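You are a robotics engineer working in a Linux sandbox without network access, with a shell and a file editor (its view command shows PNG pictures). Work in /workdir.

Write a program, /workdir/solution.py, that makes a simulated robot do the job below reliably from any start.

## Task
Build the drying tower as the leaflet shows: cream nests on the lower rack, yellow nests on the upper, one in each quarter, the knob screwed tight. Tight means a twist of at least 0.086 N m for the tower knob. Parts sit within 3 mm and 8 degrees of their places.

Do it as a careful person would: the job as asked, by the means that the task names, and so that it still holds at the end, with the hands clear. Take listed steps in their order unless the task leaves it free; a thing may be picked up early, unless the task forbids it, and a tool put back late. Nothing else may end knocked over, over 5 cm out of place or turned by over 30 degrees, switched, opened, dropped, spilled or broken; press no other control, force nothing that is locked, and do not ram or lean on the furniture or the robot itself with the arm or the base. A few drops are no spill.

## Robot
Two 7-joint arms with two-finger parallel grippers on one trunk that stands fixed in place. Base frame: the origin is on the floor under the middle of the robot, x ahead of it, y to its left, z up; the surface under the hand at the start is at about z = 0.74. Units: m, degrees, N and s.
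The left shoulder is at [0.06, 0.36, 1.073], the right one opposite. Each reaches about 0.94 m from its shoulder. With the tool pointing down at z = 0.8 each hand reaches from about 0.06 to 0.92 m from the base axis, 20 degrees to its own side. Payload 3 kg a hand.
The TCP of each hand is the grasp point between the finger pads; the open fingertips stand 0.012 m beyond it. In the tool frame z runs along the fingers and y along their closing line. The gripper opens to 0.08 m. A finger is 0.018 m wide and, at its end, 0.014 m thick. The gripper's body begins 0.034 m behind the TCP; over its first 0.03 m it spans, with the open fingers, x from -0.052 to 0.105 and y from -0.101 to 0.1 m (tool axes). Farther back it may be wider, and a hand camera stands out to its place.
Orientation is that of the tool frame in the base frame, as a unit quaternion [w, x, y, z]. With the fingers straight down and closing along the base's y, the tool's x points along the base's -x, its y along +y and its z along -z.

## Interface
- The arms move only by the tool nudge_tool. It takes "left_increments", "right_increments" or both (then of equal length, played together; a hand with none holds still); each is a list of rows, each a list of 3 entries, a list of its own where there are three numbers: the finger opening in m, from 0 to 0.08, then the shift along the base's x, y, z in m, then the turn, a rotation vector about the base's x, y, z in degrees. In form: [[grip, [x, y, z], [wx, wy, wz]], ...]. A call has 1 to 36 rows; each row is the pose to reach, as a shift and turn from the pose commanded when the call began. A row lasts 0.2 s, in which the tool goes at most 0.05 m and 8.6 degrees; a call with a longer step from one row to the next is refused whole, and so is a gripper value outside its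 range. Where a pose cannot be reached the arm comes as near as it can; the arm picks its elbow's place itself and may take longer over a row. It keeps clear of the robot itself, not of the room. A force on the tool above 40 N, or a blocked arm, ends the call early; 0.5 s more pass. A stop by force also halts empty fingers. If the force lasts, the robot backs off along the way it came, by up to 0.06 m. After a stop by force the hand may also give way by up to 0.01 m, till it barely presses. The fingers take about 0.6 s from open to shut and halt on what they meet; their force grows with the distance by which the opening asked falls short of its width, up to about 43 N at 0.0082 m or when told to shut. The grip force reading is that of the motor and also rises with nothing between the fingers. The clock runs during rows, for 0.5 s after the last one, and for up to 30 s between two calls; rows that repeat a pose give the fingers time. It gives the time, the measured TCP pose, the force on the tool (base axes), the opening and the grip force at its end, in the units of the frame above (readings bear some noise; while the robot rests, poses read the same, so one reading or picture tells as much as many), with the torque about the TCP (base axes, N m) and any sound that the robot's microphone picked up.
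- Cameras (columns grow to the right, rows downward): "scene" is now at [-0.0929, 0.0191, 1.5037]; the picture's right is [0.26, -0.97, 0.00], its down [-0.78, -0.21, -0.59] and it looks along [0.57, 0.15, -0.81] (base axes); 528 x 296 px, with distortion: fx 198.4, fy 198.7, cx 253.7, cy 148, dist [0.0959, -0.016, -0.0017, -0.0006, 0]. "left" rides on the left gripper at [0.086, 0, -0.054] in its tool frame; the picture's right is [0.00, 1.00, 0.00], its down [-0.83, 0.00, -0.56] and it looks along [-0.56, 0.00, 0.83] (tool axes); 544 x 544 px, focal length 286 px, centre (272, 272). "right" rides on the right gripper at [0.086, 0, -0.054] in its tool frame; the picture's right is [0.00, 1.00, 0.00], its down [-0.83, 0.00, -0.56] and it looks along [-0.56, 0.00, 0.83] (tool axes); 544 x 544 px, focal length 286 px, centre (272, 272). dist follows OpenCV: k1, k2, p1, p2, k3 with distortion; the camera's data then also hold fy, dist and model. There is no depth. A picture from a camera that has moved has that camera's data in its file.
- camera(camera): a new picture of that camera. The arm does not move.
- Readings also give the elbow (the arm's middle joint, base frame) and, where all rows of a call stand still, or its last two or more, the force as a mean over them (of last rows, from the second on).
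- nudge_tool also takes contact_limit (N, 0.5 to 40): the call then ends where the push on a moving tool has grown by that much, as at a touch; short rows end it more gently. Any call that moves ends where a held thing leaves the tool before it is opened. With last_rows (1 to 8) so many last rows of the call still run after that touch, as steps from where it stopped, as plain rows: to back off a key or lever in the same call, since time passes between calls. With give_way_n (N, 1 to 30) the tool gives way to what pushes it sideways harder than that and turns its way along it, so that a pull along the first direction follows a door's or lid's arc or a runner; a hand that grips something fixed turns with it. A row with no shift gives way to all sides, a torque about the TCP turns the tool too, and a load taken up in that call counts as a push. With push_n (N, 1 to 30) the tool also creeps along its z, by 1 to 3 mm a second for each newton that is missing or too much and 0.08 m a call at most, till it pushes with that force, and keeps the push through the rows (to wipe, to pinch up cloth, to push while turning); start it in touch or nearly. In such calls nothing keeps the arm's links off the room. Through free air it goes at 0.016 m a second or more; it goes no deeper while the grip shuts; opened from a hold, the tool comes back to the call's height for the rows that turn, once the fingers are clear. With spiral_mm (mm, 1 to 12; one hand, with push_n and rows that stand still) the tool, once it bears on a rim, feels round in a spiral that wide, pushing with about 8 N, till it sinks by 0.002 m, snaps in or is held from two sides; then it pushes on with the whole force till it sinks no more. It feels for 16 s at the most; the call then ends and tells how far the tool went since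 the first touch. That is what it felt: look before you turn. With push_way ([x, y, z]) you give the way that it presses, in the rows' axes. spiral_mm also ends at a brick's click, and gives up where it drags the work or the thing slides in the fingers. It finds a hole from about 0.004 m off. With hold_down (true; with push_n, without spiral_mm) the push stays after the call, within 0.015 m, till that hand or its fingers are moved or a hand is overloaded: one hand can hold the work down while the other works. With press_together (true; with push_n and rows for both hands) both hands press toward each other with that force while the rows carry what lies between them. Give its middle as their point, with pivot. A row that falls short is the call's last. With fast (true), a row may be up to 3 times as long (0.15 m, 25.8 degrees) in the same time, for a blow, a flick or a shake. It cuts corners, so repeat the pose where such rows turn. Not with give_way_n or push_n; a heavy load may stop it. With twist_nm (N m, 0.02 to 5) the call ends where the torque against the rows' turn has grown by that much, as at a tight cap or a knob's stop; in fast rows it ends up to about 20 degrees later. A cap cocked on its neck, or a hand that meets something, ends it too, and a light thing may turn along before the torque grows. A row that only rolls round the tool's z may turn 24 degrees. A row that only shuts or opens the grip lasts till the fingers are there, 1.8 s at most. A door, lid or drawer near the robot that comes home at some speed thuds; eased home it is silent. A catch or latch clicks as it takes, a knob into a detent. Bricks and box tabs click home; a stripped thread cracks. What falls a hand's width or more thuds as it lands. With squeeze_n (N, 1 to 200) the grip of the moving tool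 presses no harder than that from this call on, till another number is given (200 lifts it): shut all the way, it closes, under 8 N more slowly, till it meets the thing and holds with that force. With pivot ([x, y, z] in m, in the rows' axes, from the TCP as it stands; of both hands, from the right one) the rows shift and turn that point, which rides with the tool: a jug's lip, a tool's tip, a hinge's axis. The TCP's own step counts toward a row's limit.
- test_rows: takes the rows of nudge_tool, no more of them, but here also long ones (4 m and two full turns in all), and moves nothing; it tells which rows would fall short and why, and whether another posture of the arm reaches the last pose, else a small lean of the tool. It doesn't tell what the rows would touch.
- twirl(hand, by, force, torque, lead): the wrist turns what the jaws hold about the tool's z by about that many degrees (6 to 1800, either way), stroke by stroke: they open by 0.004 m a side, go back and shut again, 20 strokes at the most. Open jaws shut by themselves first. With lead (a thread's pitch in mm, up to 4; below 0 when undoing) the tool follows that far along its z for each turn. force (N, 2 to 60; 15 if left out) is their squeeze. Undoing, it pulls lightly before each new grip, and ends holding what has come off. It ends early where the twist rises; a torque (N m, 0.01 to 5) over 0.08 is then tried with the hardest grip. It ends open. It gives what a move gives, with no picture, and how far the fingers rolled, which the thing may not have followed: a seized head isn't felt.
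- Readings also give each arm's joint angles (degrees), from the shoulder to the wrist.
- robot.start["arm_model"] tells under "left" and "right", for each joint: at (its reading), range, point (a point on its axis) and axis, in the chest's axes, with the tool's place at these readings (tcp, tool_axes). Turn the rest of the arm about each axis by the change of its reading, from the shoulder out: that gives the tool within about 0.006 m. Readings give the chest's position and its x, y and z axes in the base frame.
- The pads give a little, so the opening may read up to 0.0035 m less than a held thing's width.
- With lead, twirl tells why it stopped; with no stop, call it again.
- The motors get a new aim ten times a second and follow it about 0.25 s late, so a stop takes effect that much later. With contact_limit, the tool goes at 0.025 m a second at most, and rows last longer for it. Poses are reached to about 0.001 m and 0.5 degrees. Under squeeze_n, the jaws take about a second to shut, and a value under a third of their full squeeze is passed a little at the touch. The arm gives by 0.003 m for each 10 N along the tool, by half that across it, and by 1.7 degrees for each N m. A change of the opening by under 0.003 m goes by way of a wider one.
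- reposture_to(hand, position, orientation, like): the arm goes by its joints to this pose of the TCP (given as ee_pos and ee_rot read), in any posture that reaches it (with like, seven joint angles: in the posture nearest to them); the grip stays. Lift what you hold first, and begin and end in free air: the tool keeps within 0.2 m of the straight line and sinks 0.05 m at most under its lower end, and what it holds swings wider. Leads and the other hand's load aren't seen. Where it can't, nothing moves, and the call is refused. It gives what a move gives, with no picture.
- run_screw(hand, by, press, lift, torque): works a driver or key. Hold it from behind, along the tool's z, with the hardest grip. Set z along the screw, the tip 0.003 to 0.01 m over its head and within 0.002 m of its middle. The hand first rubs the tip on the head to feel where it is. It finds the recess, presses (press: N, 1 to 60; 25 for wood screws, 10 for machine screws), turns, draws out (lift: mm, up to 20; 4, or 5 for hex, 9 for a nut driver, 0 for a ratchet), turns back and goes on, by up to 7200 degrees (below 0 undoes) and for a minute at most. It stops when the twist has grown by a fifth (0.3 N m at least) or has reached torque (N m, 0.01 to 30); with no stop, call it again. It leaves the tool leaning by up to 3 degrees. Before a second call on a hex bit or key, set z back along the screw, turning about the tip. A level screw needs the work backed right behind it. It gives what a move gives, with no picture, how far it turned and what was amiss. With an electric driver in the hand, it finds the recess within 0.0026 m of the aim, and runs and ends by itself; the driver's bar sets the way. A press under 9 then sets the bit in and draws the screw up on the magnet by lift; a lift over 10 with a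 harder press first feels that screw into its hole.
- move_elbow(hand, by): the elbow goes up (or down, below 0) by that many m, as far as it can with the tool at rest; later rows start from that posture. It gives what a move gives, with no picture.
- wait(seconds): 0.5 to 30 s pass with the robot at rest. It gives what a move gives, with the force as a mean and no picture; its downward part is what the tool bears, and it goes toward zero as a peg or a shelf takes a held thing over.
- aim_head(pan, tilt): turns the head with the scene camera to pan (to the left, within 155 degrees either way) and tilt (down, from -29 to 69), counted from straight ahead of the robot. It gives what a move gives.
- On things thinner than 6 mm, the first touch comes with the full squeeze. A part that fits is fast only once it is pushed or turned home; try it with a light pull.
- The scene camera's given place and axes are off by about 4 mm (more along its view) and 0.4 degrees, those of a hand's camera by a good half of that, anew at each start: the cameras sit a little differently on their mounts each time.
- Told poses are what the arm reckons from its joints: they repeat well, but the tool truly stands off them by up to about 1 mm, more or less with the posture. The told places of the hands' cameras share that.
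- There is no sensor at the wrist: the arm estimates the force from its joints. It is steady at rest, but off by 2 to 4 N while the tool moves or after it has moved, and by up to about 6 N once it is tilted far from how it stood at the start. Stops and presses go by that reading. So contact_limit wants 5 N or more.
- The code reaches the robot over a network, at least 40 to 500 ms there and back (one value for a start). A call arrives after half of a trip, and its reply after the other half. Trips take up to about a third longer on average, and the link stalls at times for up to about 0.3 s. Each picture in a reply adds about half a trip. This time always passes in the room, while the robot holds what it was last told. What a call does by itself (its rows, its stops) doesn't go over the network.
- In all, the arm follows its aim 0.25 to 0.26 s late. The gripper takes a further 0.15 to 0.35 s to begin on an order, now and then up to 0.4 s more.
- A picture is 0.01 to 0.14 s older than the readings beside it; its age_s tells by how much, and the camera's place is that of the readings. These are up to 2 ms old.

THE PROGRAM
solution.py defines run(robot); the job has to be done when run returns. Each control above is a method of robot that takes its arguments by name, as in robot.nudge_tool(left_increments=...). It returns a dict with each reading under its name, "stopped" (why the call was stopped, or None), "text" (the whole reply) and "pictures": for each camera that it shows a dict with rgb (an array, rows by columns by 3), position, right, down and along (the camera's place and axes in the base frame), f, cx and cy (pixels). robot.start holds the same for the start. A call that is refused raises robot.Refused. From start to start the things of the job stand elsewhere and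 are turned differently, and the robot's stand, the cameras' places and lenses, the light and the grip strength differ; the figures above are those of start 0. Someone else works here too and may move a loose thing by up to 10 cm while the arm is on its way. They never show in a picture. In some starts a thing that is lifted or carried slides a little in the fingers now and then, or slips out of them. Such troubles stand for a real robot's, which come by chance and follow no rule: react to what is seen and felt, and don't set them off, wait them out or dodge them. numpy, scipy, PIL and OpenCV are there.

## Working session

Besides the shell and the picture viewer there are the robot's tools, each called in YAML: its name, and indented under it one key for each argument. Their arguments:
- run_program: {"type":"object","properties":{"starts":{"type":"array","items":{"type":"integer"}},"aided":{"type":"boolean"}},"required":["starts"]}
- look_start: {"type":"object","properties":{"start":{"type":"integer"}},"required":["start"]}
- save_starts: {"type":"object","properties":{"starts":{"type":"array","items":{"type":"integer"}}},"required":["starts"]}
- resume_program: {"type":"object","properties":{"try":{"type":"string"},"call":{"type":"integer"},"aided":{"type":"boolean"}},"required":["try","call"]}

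Start 0 reads:
time_s: 0.0
left_ee_pos: [0.4393, 0.274, 1.0682]
left_ee_rot: [-0.004, 0.002, 1.0, 0.002]
left_force: [0.0, 0.0, 0.0]
left_moment: [0.0, 0.0, 0.0]
left_grip_width: 0.0801
left_finger_force: 0.1
left_joint angles: [5.6, -27.8, 6.7, 146.8, 3.5, 61.3, 9.7]
left_elbow: [-0.015, 0.358, 1.391]
right_ee_pos: [0.6413, -0.2706, 1.0119]
right_ee_rot: [0.0, 0.0, 1.0, 0.0]
right_force: [0.0, 0.0, 0.0]
right_moment: [0.0, 0.0, 0.0]
right_grip_width: 0.0801
right_finger_force: 0.0
right_joint angles: [5.3, 10.3, 3.6, 114.4, -0.8, 55.3, 9.3]
right_elbow: [0.196, -0.3421, 1.369]
chest position: [0.0002, 0.0002, 1.0728]
chest axes: [[1.0, -0.0002, 0.0], [0.0002, 1.0, 0.0], [0.0, 0.0, 1.0]]
head pan, tilt: [15.0, 54.2]
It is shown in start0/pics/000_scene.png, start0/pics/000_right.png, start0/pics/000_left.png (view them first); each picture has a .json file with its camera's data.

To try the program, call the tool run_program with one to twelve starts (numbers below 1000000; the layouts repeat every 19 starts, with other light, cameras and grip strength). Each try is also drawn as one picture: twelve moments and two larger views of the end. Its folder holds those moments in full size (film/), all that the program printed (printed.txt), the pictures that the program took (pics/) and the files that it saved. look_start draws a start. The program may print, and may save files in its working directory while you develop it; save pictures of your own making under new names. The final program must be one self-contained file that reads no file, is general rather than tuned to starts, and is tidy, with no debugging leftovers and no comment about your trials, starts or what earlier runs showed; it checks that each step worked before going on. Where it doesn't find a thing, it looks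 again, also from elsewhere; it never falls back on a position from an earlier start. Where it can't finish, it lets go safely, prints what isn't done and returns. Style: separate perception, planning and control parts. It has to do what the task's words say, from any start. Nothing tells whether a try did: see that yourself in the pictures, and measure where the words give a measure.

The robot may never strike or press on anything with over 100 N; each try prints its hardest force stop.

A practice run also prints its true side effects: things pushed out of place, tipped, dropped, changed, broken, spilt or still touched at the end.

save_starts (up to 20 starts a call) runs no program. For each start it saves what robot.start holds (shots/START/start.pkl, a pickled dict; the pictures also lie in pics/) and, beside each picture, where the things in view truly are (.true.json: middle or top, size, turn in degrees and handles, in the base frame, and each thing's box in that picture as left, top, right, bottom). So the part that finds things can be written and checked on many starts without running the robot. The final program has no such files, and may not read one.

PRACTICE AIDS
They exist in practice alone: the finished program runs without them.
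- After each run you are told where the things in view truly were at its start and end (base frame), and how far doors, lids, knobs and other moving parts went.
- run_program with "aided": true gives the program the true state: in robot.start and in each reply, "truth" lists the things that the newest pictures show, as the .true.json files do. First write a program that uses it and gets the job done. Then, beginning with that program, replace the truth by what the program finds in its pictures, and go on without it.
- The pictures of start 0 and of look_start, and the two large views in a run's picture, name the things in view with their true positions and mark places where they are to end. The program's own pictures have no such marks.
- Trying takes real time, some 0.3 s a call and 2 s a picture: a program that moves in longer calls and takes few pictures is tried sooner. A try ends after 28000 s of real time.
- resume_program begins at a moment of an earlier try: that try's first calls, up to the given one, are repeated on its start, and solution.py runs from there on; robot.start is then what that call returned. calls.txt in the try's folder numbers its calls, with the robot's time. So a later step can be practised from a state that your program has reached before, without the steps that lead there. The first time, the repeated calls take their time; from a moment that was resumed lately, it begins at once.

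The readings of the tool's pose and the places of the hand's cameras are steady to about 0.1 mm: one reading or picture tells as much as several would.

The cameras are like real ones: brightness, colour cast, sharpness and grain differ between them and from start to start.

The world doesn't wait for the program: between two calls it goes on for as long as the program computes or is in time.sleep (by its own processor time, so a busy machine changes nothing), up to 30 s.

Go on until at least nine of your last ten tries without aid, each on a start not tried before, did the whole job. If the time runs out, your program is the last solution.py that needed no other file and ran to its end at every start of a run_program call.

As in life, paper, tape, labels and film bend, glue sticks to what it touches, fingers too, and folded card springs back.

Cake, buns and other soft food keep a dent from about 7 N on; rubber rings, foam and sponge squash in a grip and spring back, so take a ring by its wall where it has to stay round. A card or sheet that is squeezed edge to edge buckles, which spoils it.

```bash
cd /workdir; ls -laR . | head -50; cat start0/pics/*.json
```

```text
.:
total 16
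drwxr-xr-x  4 agent agent 4096 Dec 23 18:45 .
drwxr-xr-x 22 root  root  4096 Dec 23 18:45 ..
drwxr-xr-x  2 agent agent 4096 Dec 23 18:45 pics
drwxr-xr-x  3 agent agent 4096 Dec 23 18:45 start0

./pics:
total 8
drwxr-xr-x 2 agent agent 4096 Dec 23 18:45 .
drwxr-xr-x 4 agent agent 4096 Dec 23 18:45 ..

./start0:
total 12
drwxr-xr-x 3 agent agent 4096 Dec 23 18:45 .
drwxr-xr-x 4 agent agent 4096 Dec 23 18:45 ..
drwxr-xr-x 2 agent agent 4096 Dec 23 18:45 pics

./start0/pics:
total 1136
drwxr-xr-x 2 agent agent   4096 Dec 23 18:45 .
drwxr-xr-x 3 agent agent   4096 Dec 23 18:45 ..
-rw-r--r-- 1 agent agent    196 Jan  1  1970 000_left.json
-rw-r--r-- 1 agent agent 481715 Jan  1  1970 000_left.png
-rw-r--r-- 1 agent agent    196 Jan  1  1970 000_right.json
-rw-r--r-- 1 agent agent 412366 Jan  1  1970 000_right.png
-rw-r--r-- 1 agent agent    278 Jan  1  1970 000_scene.json
-rw-r--r-- 1 agent agent 244055 Jan  1  1970 000_scene.png
{"position": [0.3538, 0.2741, 1.1233], "right": [0.0047, 1.0, 0.0023], "down": [0.8312, -0.0052, 0.5561], "along": [0.5561, -0.0008, -0.8312], "f": 286.5, "cx": 272.0, "cy": 272.0, "age_s": 0.046}{"position": [0.5562, -0.2712, 1.0662], "right": [0.0008, 1.0, -0.0004], "down": [0.827, -0.0004, 0.5622], "along": [0.5622, -0.0007, -0.827], "f": 286.5, "cx": 272.0, "cy": 272.0, "age_s": 0.028}{"position": [-0.0929, 0.0191, 1.5037], "right": [0.2594, -0.9658, 0.0], "down": [-0.7828, -0.2103, -0.5856], "along": [0.5656, 0.1519, -0.8106], "f": 198.4, "cx": 253.7, "cy": 148.0, "fy": 198.7, "dist": [0.0959, -0.016, -0.0017, -0.0006, 0], "model": "radial", "age_s": 0.013}
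```

View /workdir/start0/pics/000_scene.png

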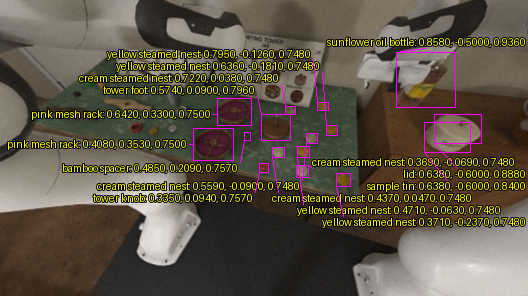

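View /workdir/start0/pics/000_right.png

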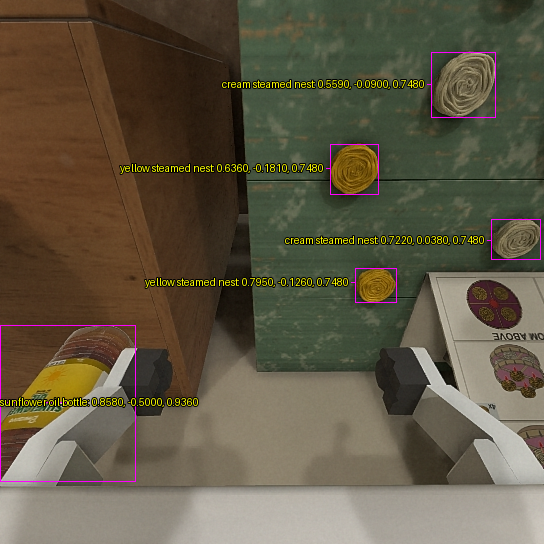

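View /workdir/start0/pics/000_left.png

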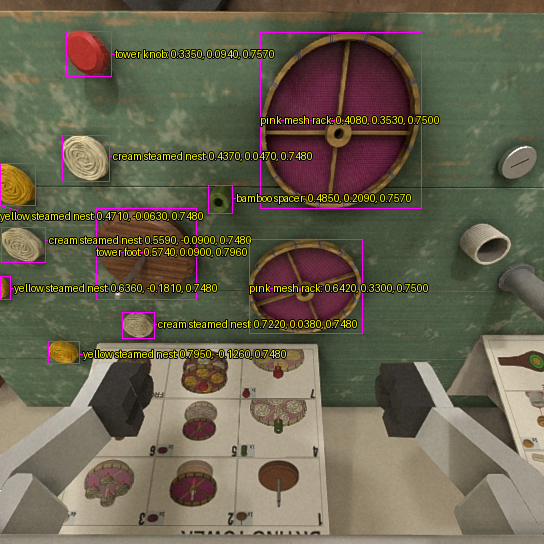

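save_starts:
  starts: [0,1,2,3,4,5,6,7,8,9,10,11,12,13,14,15,16,17,18]

```text
shots/0: start.pkl, pics/000_scene.true.json, pics/000_right.true.json, pics/000_left.true.json
shots/1: start.pkl, pics/000_scene.true.json, pics/000_right.true.json, pics/000_left.true.json
shots/2: start.pkl, pics/000_scene.true.json, pics/000_right.true.json, pics/000_left.true.json
shots/3: start.pkl, pics/000_scene.true.json, pics/000_right.true.json, pics/000_left.true.json
shots/4: start.pkl, pics/000_scene.true.json, pics/000_right.true.json, pics/000_left.true.json
shots/5: start.pkl, pics/000_scene.true.json, pics/000_right.true.json, pics/000_left.true.json
shots/6: start.pkl, pics/000_scene.true.json, pics/000_right.true.json, pics/000_left.true.json
shots/7: start.pkl, pics/000_scene.true.json, pics/000_right.true.json, pics/000_left.true.json
shots/8: start.pkl, pics/000_scene.true.json, pics/000_right.true.json, pics/000_left.true.json
shots/9: start.pkl, pics/000_scene.true.json, pics/000_right.true.json, pics/000_left.true.json
shots/10: start.pkl, pics/000_scene.true.json, pics/000_right.true.json, pics/000_left.true.json
shots/11: start.pkl, pics/000_scene.true.json, pics/000_right.true.json, pics/000_left.true.json
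shots/12: start.pkl, pics/000_scene.true.json, pics/000_right.true.json, pics/000_left.true.json
shots/13: start.pkl, pics/000_scene.true.json, pics/000_right.true.json, pics/000_left.true.json
shots/14: start.pkl, pics/000_scene.true.json, pics/000_right.true.json, pics/000_left.true.json
shots/15: start.pkl, pics/000_scene.true.json, pics/000_right.true.json, pics/000_left.true.json
shots/16: start.pkl, pics/000_scene.true.json, pics/000_right.true.json, pics/000_left.true.json
shots/17: start.pkl, pics/000_scene.true.json, pics/000_right.true.json, pics/000_left.true.json
shots/18: start.pkl, pics/000_scene.true.json, pics/000_right.true.json, pics/000_left.true.json
```

```bash
cd /workdir; ls -R shots | head -40; cat shots/0/pics/*.true.json; nproc; free -g; python3 -c "import cv2,scipy,numpy;print(cv2.__version__,scipy.__version__,numpy.__version__)"; pip list 2>/dev/null
```

```text
shots:
0
1
10
11
12
13
14
15
16
17
18
2
3
4
5
6
7
8
9

shots/0:
pics
start.pkl

shots/0/pics:
000_left.json
000_left.png
000_left.true.json
000_right.json
000_right.png
000_right.true.json
000_scene.json
000_scene.png
000_scene.true.json

shots/1:
pics
start.pkl

{"time_s": 0.0, "things": [{"name": "tower foot", "centre": [0.574, 0.09, 0.796], "size": [0.14, 0.14, 0.111], "yaw": -101.0, "tilt": 0, "foot_top_z": [0.74, 0.851], "box": [96, 208, 196, 299]}, {"name": "pink mesh rack", "centre": [0.408, 0.353, 0.75], "size": [0.18, 0.18, 0.02], "yaw": -90.0, "tilt": 0, "foot_top_z": [0.74, 0.76], "box": [260, 32, 421, 208]}, {"name": "cream steamed nest", "centre": [0.369, -0.069, 0.748], "size": [0.051, 0.051, 0.016], "yaw": 12.0, "tilt": 0, "foot_top_z": [0.74, 0.756]}, {"name": "cream steamed nest", "centre": [0.559, -0.09, 0.748], "size": [0.051, 0.051, 0.016], "yaw": 50.0, "tilt": 0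, "foot_top_z": [0.74, 0.756], "box": [1, 227, 45, 262]}, {"name": "cream steamed nest", "centre": [0.437, 0.047, 0.748], "size": [0.051, 0.051, 0.016], "yaw": -3.0, "tilt": 0, "foot_top_z": [0.74, 0.756], "box": [62, 135, 109, 181]}, {"name": "cream steamed nest", "centre": [0.722, 0.038, 0.748], "size": [0.051, 0.051, 0.016], "yaw": -102.0, "tilt": 0, "foot_top_z": [0.74, 0.756], "box": [122, 312, 154, 338]}, {"name": "pink mesh rack", "centre": [0.642, 0.33, 0.75], "size": [0.18, 0.18, 0.02], "yaw": -68.0, "tilt": 0, "foot_top_z": [0.74, 0.76], "box": [249, 239, 362, 333]}, {"name": "yellow steamed nest", "centre": [0.471, -0.063, 0.748], "size": [0.051, 0.051, 0.016], "yaw": -176.0, "tilt": 0, "foot_top_z": [0.74, 0.756], "box": [0, 163, 35, 205]}, {"name": "yellow steamed nest", "centre": [0.371, -0.237, 0.748], "size": [0.051, 0.051, 0.016], "yaw": 54.0, "tilt": 0, "foot_top_z": [0.74, 0.756]}, {"name": "yellow steamed nest", "centre": [0.636, -0.181, 0.748], "size": [0.051, 0.051, 0.016], "yaw": -101.0, "tilt": 0, "foot_top_z": [0.74, 0.756], "box": [0, 276, 10, 299]}, {"name": "yellow steamed nest", "centre": [0.795, -0.126, 0.748], "size": [0.051, 0.051, 0.016], "yaw": 15.0, "tilt": 0, "foot_top_z": [0.74, 0.756], "box": [48, 341, 79, 363]}, {"name": "bamboo spacer", "centre": [0.485, 0.209, 0.757], "size": [0.026, 0.026, 0.034], "yaw": 74.0, "tilt": 0, "foot_top_z": [0.74, 0.774], "box": [208, 185, 232, 213]}, {"name": "tower knob", "centre": [0.335, 0.094, 0.757], "size": [0.034, 0.034, 0.034], "yaw": -47.0, "tilt": 0, "foot_top_z": [0.74, 0.774], "box": [66, 31, 111, 76]}, {"name": "sunflower oil bottle", "centre": [0.858, -0.5, 0.936], "size": [0.08, 0.08, 0.273], "yaw": -80.0, "tilt": 0, "foot_top_z": [0.8, 1.073]}, {"name": "lid", "centre": [0.638, -0.6, 0.888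], "size": [0.132, 0.132, 0.044], "yaw": -90.0, "tilt": 0, "foot_top_z": [0.866, 0.91], "handles": [[0.638, -0.6, 0.905]]}, {"name": "sample tin", "centre": [0.638, -0.6, 0.84], "size": [0.126, 0.126, 0.08], "yaw": -90.0, "tilt": 0, "foot_top_z": [0.8, 0.88]}]}{"time_s": 0.0, "things": [{"name": "tower foot", "centre": [0.574, 0.09, 0.796], "size": [0.14, 0.14, 0.111], "yaw": -101.0, "tilt": 0, "foot_top_z": [0.74, 0.851]}, {"name": "pink mesh rack", "centre": [0.408, 0.353, 0.75], "size": [0.18, 0.18, 0.02], "yaw": -90.0, "tilt": 0, "foot_top_z": [0.74, 0.76]}, {"name": "cream steamed nest", "centre": [0.369, -0.069, 0.748], "size": [0.051, 0.051, 0.016], "yaw": 12.0, "tilt": 0, "foot_top_z": [0.74, 0.756]}, {"name": "cream steamed nest", "centre": [0.559, -0.09, 0.748], "size": [0.051, 0.051, 0.016], "yaw": 50.0, "tilt": 0, "foot_top_z": [0.74, 0.756], "box": [431, 52, 495, 117]}, {"name": "cream steamed nest", "centre": [0.437, 0.047, 0.748], "size": [0.051, 0.051, 0.016], "yaw": -3.0, "tilt": 0, "foot_top_z": [0.74, 0.756]}, {"name": "cream steamed nest", "centre": [0.722, 0.038, 0.748], "size": [0.051, 0.051, 0.016], "yaw": -102.0, "tilt": 0, "foot_top_z": [0.74, 0.756], "box": [491, 219, 540, 259]}, {"name": "pink mesh rack", "centre": [0.642, 0.33, 0.75], "size": [0.18, 0.18, 0.02], "yaw": -68.0, "tilt": 0, "foot_top_z": [0.74, 0.76]}, {"name": "yellow steamed nest", "centre": [0.471, -0.063, 0.748], "size": [0.051, 0.051, 0.016], "yaw": -176.0, "tilt": 0, "foot_top_z": [0.74, 0.756]}, {"name": "yellow steamed nest", "centre": [0.371, -0.237, 0.748], "size": [0.051, 0.051, 0.016], "yaw": 54.0, "tilt": 0, "foot_top_z": [0.74, 0.756]}, {"name": "yellow steamed nest", "centre": [0.636, -0.181, 0.748], "size": [0.051, 0.051, 0.016], "yaw": -101.0, "tilt": 0, "foot_top_z":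 [0.74, 0.756], "box": [330, 144, 378, 194]}, {"name": "yellow steamed nest", "centre": [0.795, -0.126, 0.748], "size": [0.051, 0.051, 0.016], "yaw": 15.0, "tilt": 0, "foot_top_z": [0.74, 0.756], "box": [355, 268, 396, 302]}, {"name": "bamboo spacer", "centre": [0.485, 0.209, 0.757], "size": [0.026, 0.026, 0.034], "yaw": 74.0, "tilt": 0, "foot_top_z": [0.74, 0.774]}, {"name": "tower knob", "centre": [0.335, 0.094, 0.757], "size": [0.034, 0.034, 0.034], "yaw": -47.0, "tilt": 0, "foot_top_z": [0.74, 0.774]}, {"name": "sunflower oil bottle", "centre": [0.858, -0.5, 0.936], "size": [0.08, 0.08, 0.273], "yaw": -80.0, "tilt": 0, "foot_top_z": [0.8, 1.073], "box": [0, 325, 135, 481]}, {"name": "lid", "centre": [0.638, -0.6, 0.888], "size": [0.132, 0.132, 0.044], "yaw": -90.0, "tilt": 0, "foot_top_z": [0.866, 0.91], "handles": [[0.638, -0.6, 0.905]]}, {"name": "sample tin", "centre": [0.638, -0.6, 0.84], "size": [0.126, 0.126, 0.08], "yaw": -90.0, "tilt": 0, "foot_top_z": [0.8, 0.88]}]}{"time_s": 0.0, "things": [{"name": "tower foot", "centre": [0.574, 0.09, 0.796], "size": [0.14, 0.14, 0.111], "yaw": -101.0, "tilt": 0, "foot_top_z": [0.74, 0.851], "box": [261, 114, 290, 140]}, {"name": "pink mesh rack", "centre": [0.408, 0.353, 0.75], "size": [0.18, 0.18, 0.02], "yaw": -90.0, "tilt": 0, "foot_top_z": [0.74, 0.76], "box": [193, 128, 233, 160]}, {"name": "cream steamed nest", "centre": [0.369, -0.069, 0.748], "size": [0.051, 0.051, 0.016], "yaw": 12.0, "tilt": 0, "foot_top_z": [0.74, 0.756], "box": [296, 165, 308, 177]}, {"name": "cream steamed nest", "centre": [0.559, -0.09, 0.748], "size": [0.051, 0.051, 0.016], "yaw": 50.0, "tilt": 0, "foot_top_z": [0.74, 0.756], "box": [306, 133, 317, 143]}, {"name": "cream steamed nest", "centre": [0.437, 0.047, 0.748], "size": [0.051, 0.051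, 0.016], "yaw": -3.0, "tilt": 0, "foot_top_z": [0.74, 0.756], "box": [272, 147, 284, 157]}, {"name": "cream steamed nest", "centre": [0.722, 0.038, 0.748], "size": [0.051, 0.051, 0.016], "yaw": -102.0, "tilt": 0, "foot_top_z": [0.74, 0.756], "box": [285, 106, 295, 114]}, {"name": "pink mesh rack", "centre": [0.642, 0.33, 0.75], "size": [0.18, 0.18, 0.02], "yaw": -68.0, "tilt": 0, "foot_top_z": [0.74, 0.76], "box": [217, 98, 251, 125]}, {"name": "yellow steamed nest", "centre": [0.471, -0.063, 0.748], "size": [0.051, 0.051, 0.016], "yaw": -176.0, "tilt": 0, "foot_top_z": [0.74, 0.756], "box": [297, 146, 309, 157]}, {"name": "yellow steamed nest", "centre": [0.371, -0.237, 0.748], "size": [0.051, 0.051, 0.016], "yaw": 54.0, "tilt": 0, "foot_top_z": [0.74, 0.756], "box": [336, 173, 350, 186]}, {"name": "yellow steamed nest", "centre": [0.636, -0.181, 0.748], "size": [0.051, 0.051, 0.016], "yaw": -101.0, "tilt": 0, "foot_top_z": [0.74, 0.756], "box": [326, 125, 337, 135]}, {"name": "yellow steamed nest", "centre": [0.795, -0.126, 0.748], "size": [0.051, 0.051, 0.016], "yaw": 15.0, "tilt": 0, "foot_top_z": [0.74, 0.756], "box": [317, 102, 328, 110]}, {"name": "bamboo spacer", "centre": [0.485, 0.209, 0.757], "size": [0.026, 0.026, 0.034], "yaw": 74.0, "tilt": 0, "foot_top_z": [0.74, 0.774], "box": [244, 132, 250, 140]}, {"name": "tower knob", "centre": [0.335, 0.094, 0.757], "size": [0.034, 0.034, 0.034], "yaw": -47.0, "tilt": 0, "foot_top_z": [0.74, 0.774], "box": [259, 163, 268, 172]}, {"name": "sunflower oil bottle", "centre": [0.858, -0.5, 0.936], "size": [0.08, 0.08, 0.273], "yaw": -80.0, "tilt": 0, "foot_top_z": [0.8, 1.073], "box": [396, 52, 455, 107]}, {"name": "lid", "centre": [0.638, -0.6, 0.888], "size": [0.132, 0.132, 0.044], "yaw": -90.0, "tilt": 0, "foot_top_z":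 [0.866, 0.91], "handles": [[0.638, -0.6, 0.905]], "box": [434, 114, 481, 143]}, {"name": "sample tin", "centre": [0.638, -0.6, 0.84], "size": [0.126, 0.126, 0.08], "yaw": -90.0, "tilt": 0, "foot_top_z": [0.8, 0.88], "box": [424, 122, 470, 152]}]}2
               total        used        free      shared  buff/cache   available
Mem:               3           0           3           0           0           3
Swap:              0           0           0
4.12.0 1.16.1 2.3.5
```

```bash
cd /workdir; cat > /tmp/a.py <<'E'
import json,pickle,numpy as np,cv2
for s in range(19):
    t=json.load(open(f'shots/{s}/pics/000_scene.true.json'))['things']
    d=pickle.load(open(f'shots/{s}/start.pkl','rb'))
    print('--',s,d['left_ee_pos'],d['right_ee_pos'],d['left_ee_rot'],d.get('head pan, tilt'))
    for x in t: print('   ',x['name'],x['centre'],x['size'],x['yaw'],x['foot_top_z'])
print(d.keys()); print(d['text']); print(d['arm_model'])
ims=[cv2.imread(f'shots/{s}/pics/000_scene.png') for s in range(19)]
ims.append(ims[0]*0)
for k in range(2):
    m=np.vstack([np.hstack(ims[k*10+i*2:k*10+i*2+2]) for i in range(5)])
    cv2.imwrite(f'/tmp/scenes{k}.png',m)
E
python3 /tmp/a.py > /tmp/a.txt; head -90 /tmp/a.txt; tail -50 /tmp/a.txt
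```

```text
-- 0 [0.4393, 0.274, 1.0682] [0.6413, -0.2706, 1.0119] [-0.004, 0.002, 1.0, 0.002] [15.0, 54.2]
    tower foot [0.574, 0.09, 0.796] [0.14, 0.14, 0.111] -101.0 [0.74, 0.851]
    pink mesh rack [0.408, 0.353, 0.75] [0.18, 0.18, 0.02] -90.0 [0.74, 0.76]
    cream steamed nest [0.369, -0.069, 0.748] [0.051, 0.051, 0.016] 12.0 [0.74, 0.756]
    cream steamed nest [0.559, -0.09, 0.748] [0.051, 0.051, 0.016] 50.0 [0.74, 0.756]
    cream steamed nest [0.437, 0.047, 0.748] [0.051, 0.051, 0.016] -3.0 [0.74, 0.756]
    cream steamed nest [0.722, 0.038, 0.748] [0.051, 0.051, 0.016] -102.0 [0.74, 0.756]
    pink mesh rack [0.642, 0.33, 0.75] [0.18, 0.18, 0.02] -68.0 [0.74, 0.76]
    yellow steamed nest [0.471, -0.063, 0.748] [0.051, 0.051, 0.016] -176.0 [0.74, 0.756]
    yellow steamed nest [0.371, -0.237, 0.748] [0.051, 0.051, 0.016] 54.0 [0.74, 0.756]
    yellow steamed nest [0.636, -0.181, 0.748] [0.051, 0.051, 0.016] -101.0 [0.74, 0.756]
    yellow steamed nest [0.795, -0.126, 0.748] [0.051, 0.051, 0.016] 15.0 [0.74, 0.756]
    bamboo spacer [0.485, 0.209, 0.757] [0.026, 0.026, 0.034] 74.0 [0.74, 0.774]
    tower knob [0.335, 0.094, 0.757] [0.034, 0.034, 0.034] -47.0 [0.74, 0.774]
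    sunflower oil bottle [0.858, -0.5, 0.936] [0.08, 0.08, 0.273] -80.0 [0.8, 1.073]
    lid [0.638, -0.6, 0.888] [0.132, 0.132, 0.044] -90.0 [0.866, 0.91]
    sample tin [0.638, -0.6, 0.84] [0.126, 0.126, 0.08] -90.0 [0.8, 0.88]
-- 1 [0.4103, 0.337, 1.0159] [0.6102, -0.1401, 1.017] [0.0, 0.001, 1.0, 0.0] [9.8, 53.6]
    tower foot [0.474, 0.124, 0.796] [0.14, 0.14, 0.111] -100.0 [0.74, 0.851]
    pink mesh rack [0.335, 0.395, 0.75] [0.18, 0.18, 0.02] 100.0 [0.74, 0.76]
    cream steamed nest [0.374, -0.079, 0.748] [0.051, 0.051, 0.016] 109.0 [0.74, 0.756]
    cream steamed nest [0.672, 0.143, 0.748] [0.051, 0.051, 0.016] 85.0 [0.74, 0.756]
    cream steamed nest [0.357, -0.19, 0.748] [0.051, 0.051, 0.016] -151.0 [0.74, 0.756]
    cream steamed nest [0.472, -0.188, 0.748] [0.051, 0.051, 0.016] 34.0 [0.74, 0.756]
    pink mesh rack [0.569, 0.389, 0.75] [0.18, 0.18, 0.02] -86.0 [0.74, 0.76]
    yellow steamed nest [0.561, -0.082, 0.748] [0.051, 0.051, 0.016] 17.0 [0.74, 0.756]
    yellow steamed nest [0.328, 0.164, 0.748] [0.051, 0.051, 0.016] 155.0 [0.74, 0.756]
    yellow steamed nest [0.646, 0.013, 0.748] [0.051, 0.051, 0.016] -51.0 [0.74, 0.756]
    yellow steamed nest [0.692, -0.133, 0.748] [0.051, 0.051, 0.016] 122.0 [0.74, 0.756]
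    bamboo spacer [0.328, 0.024, 0.757] [0.026, 0.026, 0.034] -100.0 [0.74, 0.774]
    tower knob [0.535, -0.002, 0.757] [0.034, 0.034, 0.034] -150.0 [0.74, 0.774]
    lid [0.808, -0.45, 1.067] [0.037, 0.037, 0.018] -80.0 [1.058, 1.076]
    sunflower oil bottle [0.808, -0.45, 0.936] [0.08, 0.08, 0.273] -80.0 [0.8, 1.073]
    slotted ribbon die [0.39, 0.63, 0.747] [0.038, 0.038, 0.015] -60.0 [0.74, 0.755]
-- 2 [0.4975, 0.2235, 1.0297] [0.4976, -0.2964, 1.0621] [0.001, 0.0, 1.0, -0.001] [0.9, 50.9]
    tower foot [0.652, -0.061, 0.796] [0.14, 0.14, 0.111] 154.0 [0.74, 0.851]
    pink mesh rack [0.444, 0.195, 0.75] [0.18, 0.18, 0.02] -79.0 [0.74, 0.76]
    cream steamed nest [0.349, -0.223, 0.748] [0.051, 0.051, 0.016] 168.0 [0.74, 0.756]
    cream steamed nest [0.352, -0.118, 0.748] [0.051, 0.051, 0.016] -172.0 [0.74, 0.756]
    cream steamed nest [0.433, -0.368, 0.748] [0.051, 0.051, 0.016] 160.0 [0.74, 0.756]
    cream steamed nest [0.631, -0.21, 0.748] [0.051, 0.051, 0.016] 153.0 [0.74, 0.756]
    pink mesh rack [0.668, 0.262, 0.75] [0.18, 0.18, 0.02] 1.0 [0.74, 0.76]
    yellow steamed nest [0.468, -0.271, 0.748] [0.051, 0.051, 0.016] -29.0 [0.74, 0.756]
    yellow steamed nest [0.352, -0.303, 0.748] [0.051, 0.051, 0.016] 69.0 [0.74, 0.756]
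    yellow steamed nest [0.425, -0.119, 0.748] [0.051, 0.051, 0.016] 86.0 [0.74, 0.756]
    yellow steamed nest [0.507, -0.172, 0.748] [0.051, 0.051, 0.016] -42.0 [0.74, 0.756]
    bamboo spacer [0.606, 0.139, 0.757] [0.026, 0.026, 0.034] 178.0 [0.74, 0.774]
    tower knob [0.461, -0.051, 0.757] [0.034, 0.034, 0.034] -55.0 [0.74, 0.774]
    ribbed sleeve [0.55, 0.43, 0.759] [0.046, 0.046, 0.038] -90.0 [0.74, 0.778]
    slotted ribbon die [0.44, 0.43, 0.747] [0.038, 0.038, 0.015] -60.0 [0.74, 0.755]
    pipe barrel [0.62, 0.52, 0.792] [0.052, 0.052, 0.104] -90.0 [0.74, 0.844]
-- 3 [0.5119, 0.227, 1.0381] [0.5112, -0.2329, 1.0526] [0.0, 0.0, 1.0, 0.0] [1.9, 50.1]
    tower foot [0.567, -0.051, 0.796] [0.14, 0.14, 0.111] -59.0 [0.74, 0.851]
    pink mesh rack [0.47, 0.324, 0.75] [0.18, 0.18, 0.02] -91.0 [0.74, 0.76]
    cream steamed nest [0.494, -0.353, 0.748] [0.051, 0.051, 0.016] 138.0 [0.74, 0.756]
    cream steamed nest [0.742, -0.122, 0.748] [0.051, 0.051, 0.016] 9.0 [0.74, 0.756]
    cream steamed nest [0.568, -0.243, 0.748] [0.051, 0.051, 0.016] 118.0 [0.74, 0.756]
    cream steamed nest [0.79, -0.259, 0.748] [0.051, 0.051, 0.016] -17.0 [0.74, 0.756]
    pink mesh rack [0.688, 0.266, 0.75] [0.18, 0.18, 0.02] -92.0 [0.74, 0.76]
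    yellow steamed nest [0.648, -0.305, 0.748] [0.051, 0.051, 0.016] 88.0 [0.74, 0.756]
    yellow steamed nest [0.398, -0.277, 0.748] [0.051, 0.051, 0.016] -82.0 [0.74, 0.756]
    yellow steamed nest [0.419, -0.141, 0.748] [0.051, 0.051, 0.016] 103.0 [0.74, 0.756]
    yellow steamed nest [0.752, 0.121, 0.748] [0.051, 0.051, 0.016] -170.0 [0.74, 0.756]
    bamboo spacer [0.408, 0.123, 0.757] [0.026, 0.026, 0.034] 31.0 [0.74, 0.774]
    tower knob [0.502, 0.148, 0.757] [0.034, 0.034, 0.034] -6.0 [0.74, 0.774]
    slotted ribbon die [0.49, 0.48, 0.747] [0.038, 0.038, 0.015] -60.0 [0.74, 0.755]
    ribbed sleeve [0.6, 0.48, 0.759] [0.046, 0.046, 0.038] -90.0 [0.74, 0.778]
    brass noodle die [0.45, 0.56, 0.747] [0.038, 0.038, 0.015] -90.0 [0.74, 0.755]
-- 4 [0.5378, 0.4099, 1.0334] [0.648, -0.1219, 1.0155] [0.0, 0.0, 1.0, 0.0] [7.0, 50.4]
    tower foot [0.652, 0.088, 0.796] [0.14, 0.14, 0.111] -60.0 [0.74, 0.851]
    pink mesh rack [0.421, 0.39, 0.75] [0.18, 0.18, 0.02] -95.0 [0.74, 0.76]
    cream steamed nest [0.393, -0.087, 0.748] [0.051, 0.051, 0.016] 61.0 [0.74, 0.756]
    cream steamed nest [0.479, 0.025, 0.748] [0.051, 0.051, 0.016] -165.0 [0.74, 0.756]
    cream steamed nest [0.497, 0.101, 0.748] [0.051, 0.051, 0.016] 90.0 [0.74, 0.756]
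    cream steamed nest [0.566, -0.099, 0.748] [0.051, 0.051, 0.016] -80.0 [0.74, 0.756]
    pink mesh rack [0.633, 0.355, 0.75] [0.18, 0.18, 0.02] -72.0 [0.74, 0.76]
    yellow steamed nest [0.553, -0.185, 0.748] [0.051, 0.051, 0.016] -111.0 [0.74, 0.756]
    yellow steamed nest [0.344, -0.192, 0.748] [0.051, 0.051, 0.016] 132.0 [0.74, 0.756]
    yellow steamed nest [0.659, -0.135, 0.748] [0.051, 0.051, 0.016] 27.0 [0.74, 0.756]
    yellow steamed nest [0.621, -0.268, 0.748] [0.051, 0.051, 0.016] -32.0 [0.74, 0.756]
    bamboo spacer [0.392, 0.08, 0.757] [0.026, 0.026, 0.034] 79.0 [0.74, 0.774]
    tower knob [0.334, 0.112, 0.757] [0.034, 0.034, 0.034] 107.0 [0.74, 0.774]
    ribbed sleeve [0.55, 0.58, 0.759] [0.046, 0.046, 0.038] -90.0 [0.74, 0.778]
    slotted ribbon die [0.44, 0.58, 0.747] [0.038, 0.038, 0.015] -60.0 [0.74, 0.755]
    leaflet [0.869, 0.1, 0.873] [0.42, 0.193, 0.265] -90.0 [0.74, 1.005]
-- 5 [0.5704, 0.3209, 0.9873] [0.6633, -0.2052, 1.0281] [0.0, 0.0, 1.0, 0.0] [-1.4, 48.7]
    tower foot [0.789, 0.085, 0.796] [0.14, 0.14, 0.111] 158.0 [0.74, 0.851]
    pink mesh rack [0.538, 0.293, 0.75] [0.18, 0.18, 0.02] 111.0 [0.74, 0.76]
    cream steamed nest [0.516, -0.069, 0.748] [0.051, 0.051, 0.016] -159.0 [0.74, 0.756]
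    cream steamed nest [0.718, -0.074, 0.748] [0.051, 0.051, 0.016] -64.0 [0.74, 0.756]
    cream steamed nest [0.777, -0.132, 0.748] [0.051, 0.051, 0.016] -1.0 [0.74, 0.756]
    pink mesh rack [0.727, 0.28, 0.75] [0.18, 0.18, 0.02] -86.0 [0.74, 0.76]
    yellow steamed nest [0.577, 0.076, 0.748] [0.051, 0.051, 0.016] -179.0 [0.74, 0.756]
    yellow steamed nest [0.712, -0.206, 0.748] [0.051, 0.051, 0.016] -178.0 [0.74, 0.756]
    yellow steamed nest [0.466, -0.208, 0.748] [0.051, 0.051, 0.016] 56.0 [0.74, 0.756]
    yellow steamed nest [0.803, -0.288, 0.748] [0.051, 0.051, 0.016] 31.0 [0.74, 0.756]
    bamboo spacer [0.588, 0.017, 0.757] [0.026, 0.026, 0.034] 152.0 [0.74, 0.774]
    tower knob [0.59, 0.177, 0.757] [0.034, 0.034, 0.034] 131.0 [0.74, 0.774]
    slotted ribbon die [0.54, 0.53, 0.747] [0.038, 0.038, 0.015] -60.0 [0.74, 0.755]
    ribbed sleeve [0.65, 0.53, 0.759] [0.046, 0.046, 0.038] -90.0 [0.74, 0.778]
    brass noodle die [0.5, 0.61, 0.747] [0.038, 0.038, 0.015] -90.0 [0.74, 0.755]
-- 18 [0.579, 0.3537, 1.0524] [0.6678, -0.1865, 0.9981] [0.001, 0.0, 1.0, 0.001] [14.5, 53.2]
    tower foot [0.544, 0.092, 0.796] [0.14, 0.14, 0.111] -64.0 [0.74, 0.851]
    pink mesh rack [0.415, 0.405, 0.75] [0.18, 0.18, 0.02] -89.0 [0.74, 0.76]
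    cream steamed nest [0.369, 0.073, 0.748] [0.051, 0.051, 0.016] 104.0 [0.74, 0.756]
    cream steamed nest [0.356, -0.194, 0.748] [0.051, 0.051, 0.016] -144.0 [0.74, 0.756]
    cream steamed nest [0.389, -0.108, 0.748] [0.051, 0.051, 0.016] 32.0 [0.74, 0.756]
    cream steamed nest [0.642, -0.096, 0.748] [0.051, 0.051, 0.016] -107.0 [0.74, 0.756]
    pink mesh rack [0.653, 0.312, 0.75] [0.18, 0.18, 0.02] 85.0 [0.74, 0.76]
    yellow steamed nest [0.695, 0.011, 0.748] [0.051, 0.051, 0.016] -166.0 [0.74, 0.756]
    yellow steamed nest [0.489, -0.158, 0.748] [0.051, 0.051, 0.016] 132.0 [0.74, 0.756]
    yellow steamed nest [0.524, -0.253, 0.748] [0.051, 0.051, 0.016] -46.0 [0.74, 0.756]
    yellow steamed nest [0.661, -0.207, 0.748] [0.051, 0.051, 0.016] 49.0 [0.74, 0.756]
    bamboo spacer [0.375, -0.024, 0.757] [0.026, 0.026, 0.034] -114.0 [0.74, 0.774]
    tower knob [0.487, 0.276, 0.757] [0.034, 0.034, 0.034] -97.0 [0.74, 0.774]
    ribbed sleeve [0.55, 0.58, 0.759] [0.046, 0.046, 0.038] -90.0 [0.74, 0.778]
    sunflower oil bottle [0.858, -0.5, 0.936] [0.08, 0.08, 0.273] -80.0 [0.8, 1.073]
    leaflet [0.869, 0.091, 0.873] [0.42, 0.193, 0.265] -90.0 [0.74, 1.005]
dict_keys(['stopped', 'text', 'time_s', 'left_ee_pos', 'left_ee_rot', 'left_force', 'left_moment', 'left_grip_width', 'left_finger_force', 'left_joint angles', 'left_elbow', 'right_ee_pos', 'right_ee_rot', 'right_force', 'right_moment', 'right_grip_width', 'right_finger_force', 'right_joint angles', 'right_elbow', 'chest position', 'chest axes', 'head pan, tilt', 'pictures', 'arm_model'])
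time_s: 0.0
left_ee_pos: [0.579, 0.3537, 1.0524]
left_ee_rot: [0.001, 0.0, 1.0, 0.001]
left_force: [0.0, 0.0, 0.0]
left_moment: [0.0, 0.0, 0.0]
left_grip_width: 0.0799
left_finger_force: 0.1
left_joint angles: [0.9, -3.7, -0.2, 125.8, -0.1, 57.8, 0.8]
left_elbow: [0.1221, 0.359, 1.3941]
right_ee_pos: [0.6678, -0.1865, 0.9981]
right_ee_rot: [0.0, 0.0, 1.0, 0.0]
right_force: [0.0, 0.0, 0.0]
right_moment: [0.0, 0.0, 0.0]
right_grip_width: 0.0799
right_finger_force: 0.0
right_joint angles: [11.4, 18.4, 5.0, 105.0, -1.9, 56.7, 17.2]
right_elbow: [0.2329, -0.3181, 1.347]
chest position: [-0.0, 0.0, 1.073]
chest axes: [[1.0, 0.0, 0.0], [0.0, 1.0, 0.0], [0.0, 0.0, 1.0]]
head pan, tilt: [14.5, 53.2]
{'left': {'at': [0.91, -3.71, -0.17, 125.83, -0.1, 57.81, 0.8], 'range': [[-164.0, 164.0], [-99.0, 99.0], [-164.0, 164.0], [6.0, 174.0], [-164.0, 164.0], [-33.0, 179.0], [-209.0, 119.0]], 'point': [[0.06, 0.36, 0.0], [0.06, 0.36, 0.0], [0.0396, 0.3603, 0.3153], [0.1219, 0.3593, 0.3207], [0.4909, 0.3545, 0.1864], [0.4909, 0.3545, 0.1864], [0.5791, 0.3534, 0.0795]], 'axis': [[0.0, 0.0, -1.0], [0.0158, 0.9999, 0.0], [0.0646, -0.001, -0.9979], [0.0128, 0.9999, -0.0002], [-0.8468, 0.011, 0.5317], [0.0137, 0.9999, 0.0013], [-0.0012, -0.0012, 1.0]], 'slides': [False, False, False, False, False, False, False], 'tcp': [0.5792, 0.3536, -0.0205], 'tool_axes': [[-1.0, -0.0002, -0.0012], [-0.0002, 1.0, 0.0012], [0.0012, 0.0012, -1.0]]}, 'right': {'at': [11.38, 18.41, 5.02, 104.96, -1.91, 56.69, 17.19], 'range': [[-164.0, 164.0], [-99.0, 99.0], [-164.0, 164.0], [6.0, 174.0], [-164.0, 164.0], [-33.0, 179.0], [-209.0, 119.0]], 'point': [[0.06, -0.36, 0.0], [0.06, -0.36, 0.0], [0.1578, -0.3403, 0.2998], [0.2329, -0.3178, 0.2739], [0.5836, -0.2123, 0.1321], [0.5836, -0.2123, 0.1321], [0.6677, -0.1863,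 0.0251]], 'axis': [[0.0, 0.0, 1.0], [-0.1973, 0.9803, 0.0], [0.3096, 0.0623, 0.9488], [-0.2779, 0.9602, 0.0276], [0.7986, 0.2469, -0.5488], [-0.2955, 0.9553, -0.0002], [0.0004, -0.0001, -1.0]], 'slides': [False, False, False, False, False, False, False], 'tcp': [0.6677, -0.1863, -0.0749], 'tool_axes': [[-1.0, 0.0001, -0.0004], [0.0001, 1.0, -0.0001], [0.0004, -0.0001, -1.0]]}}
```

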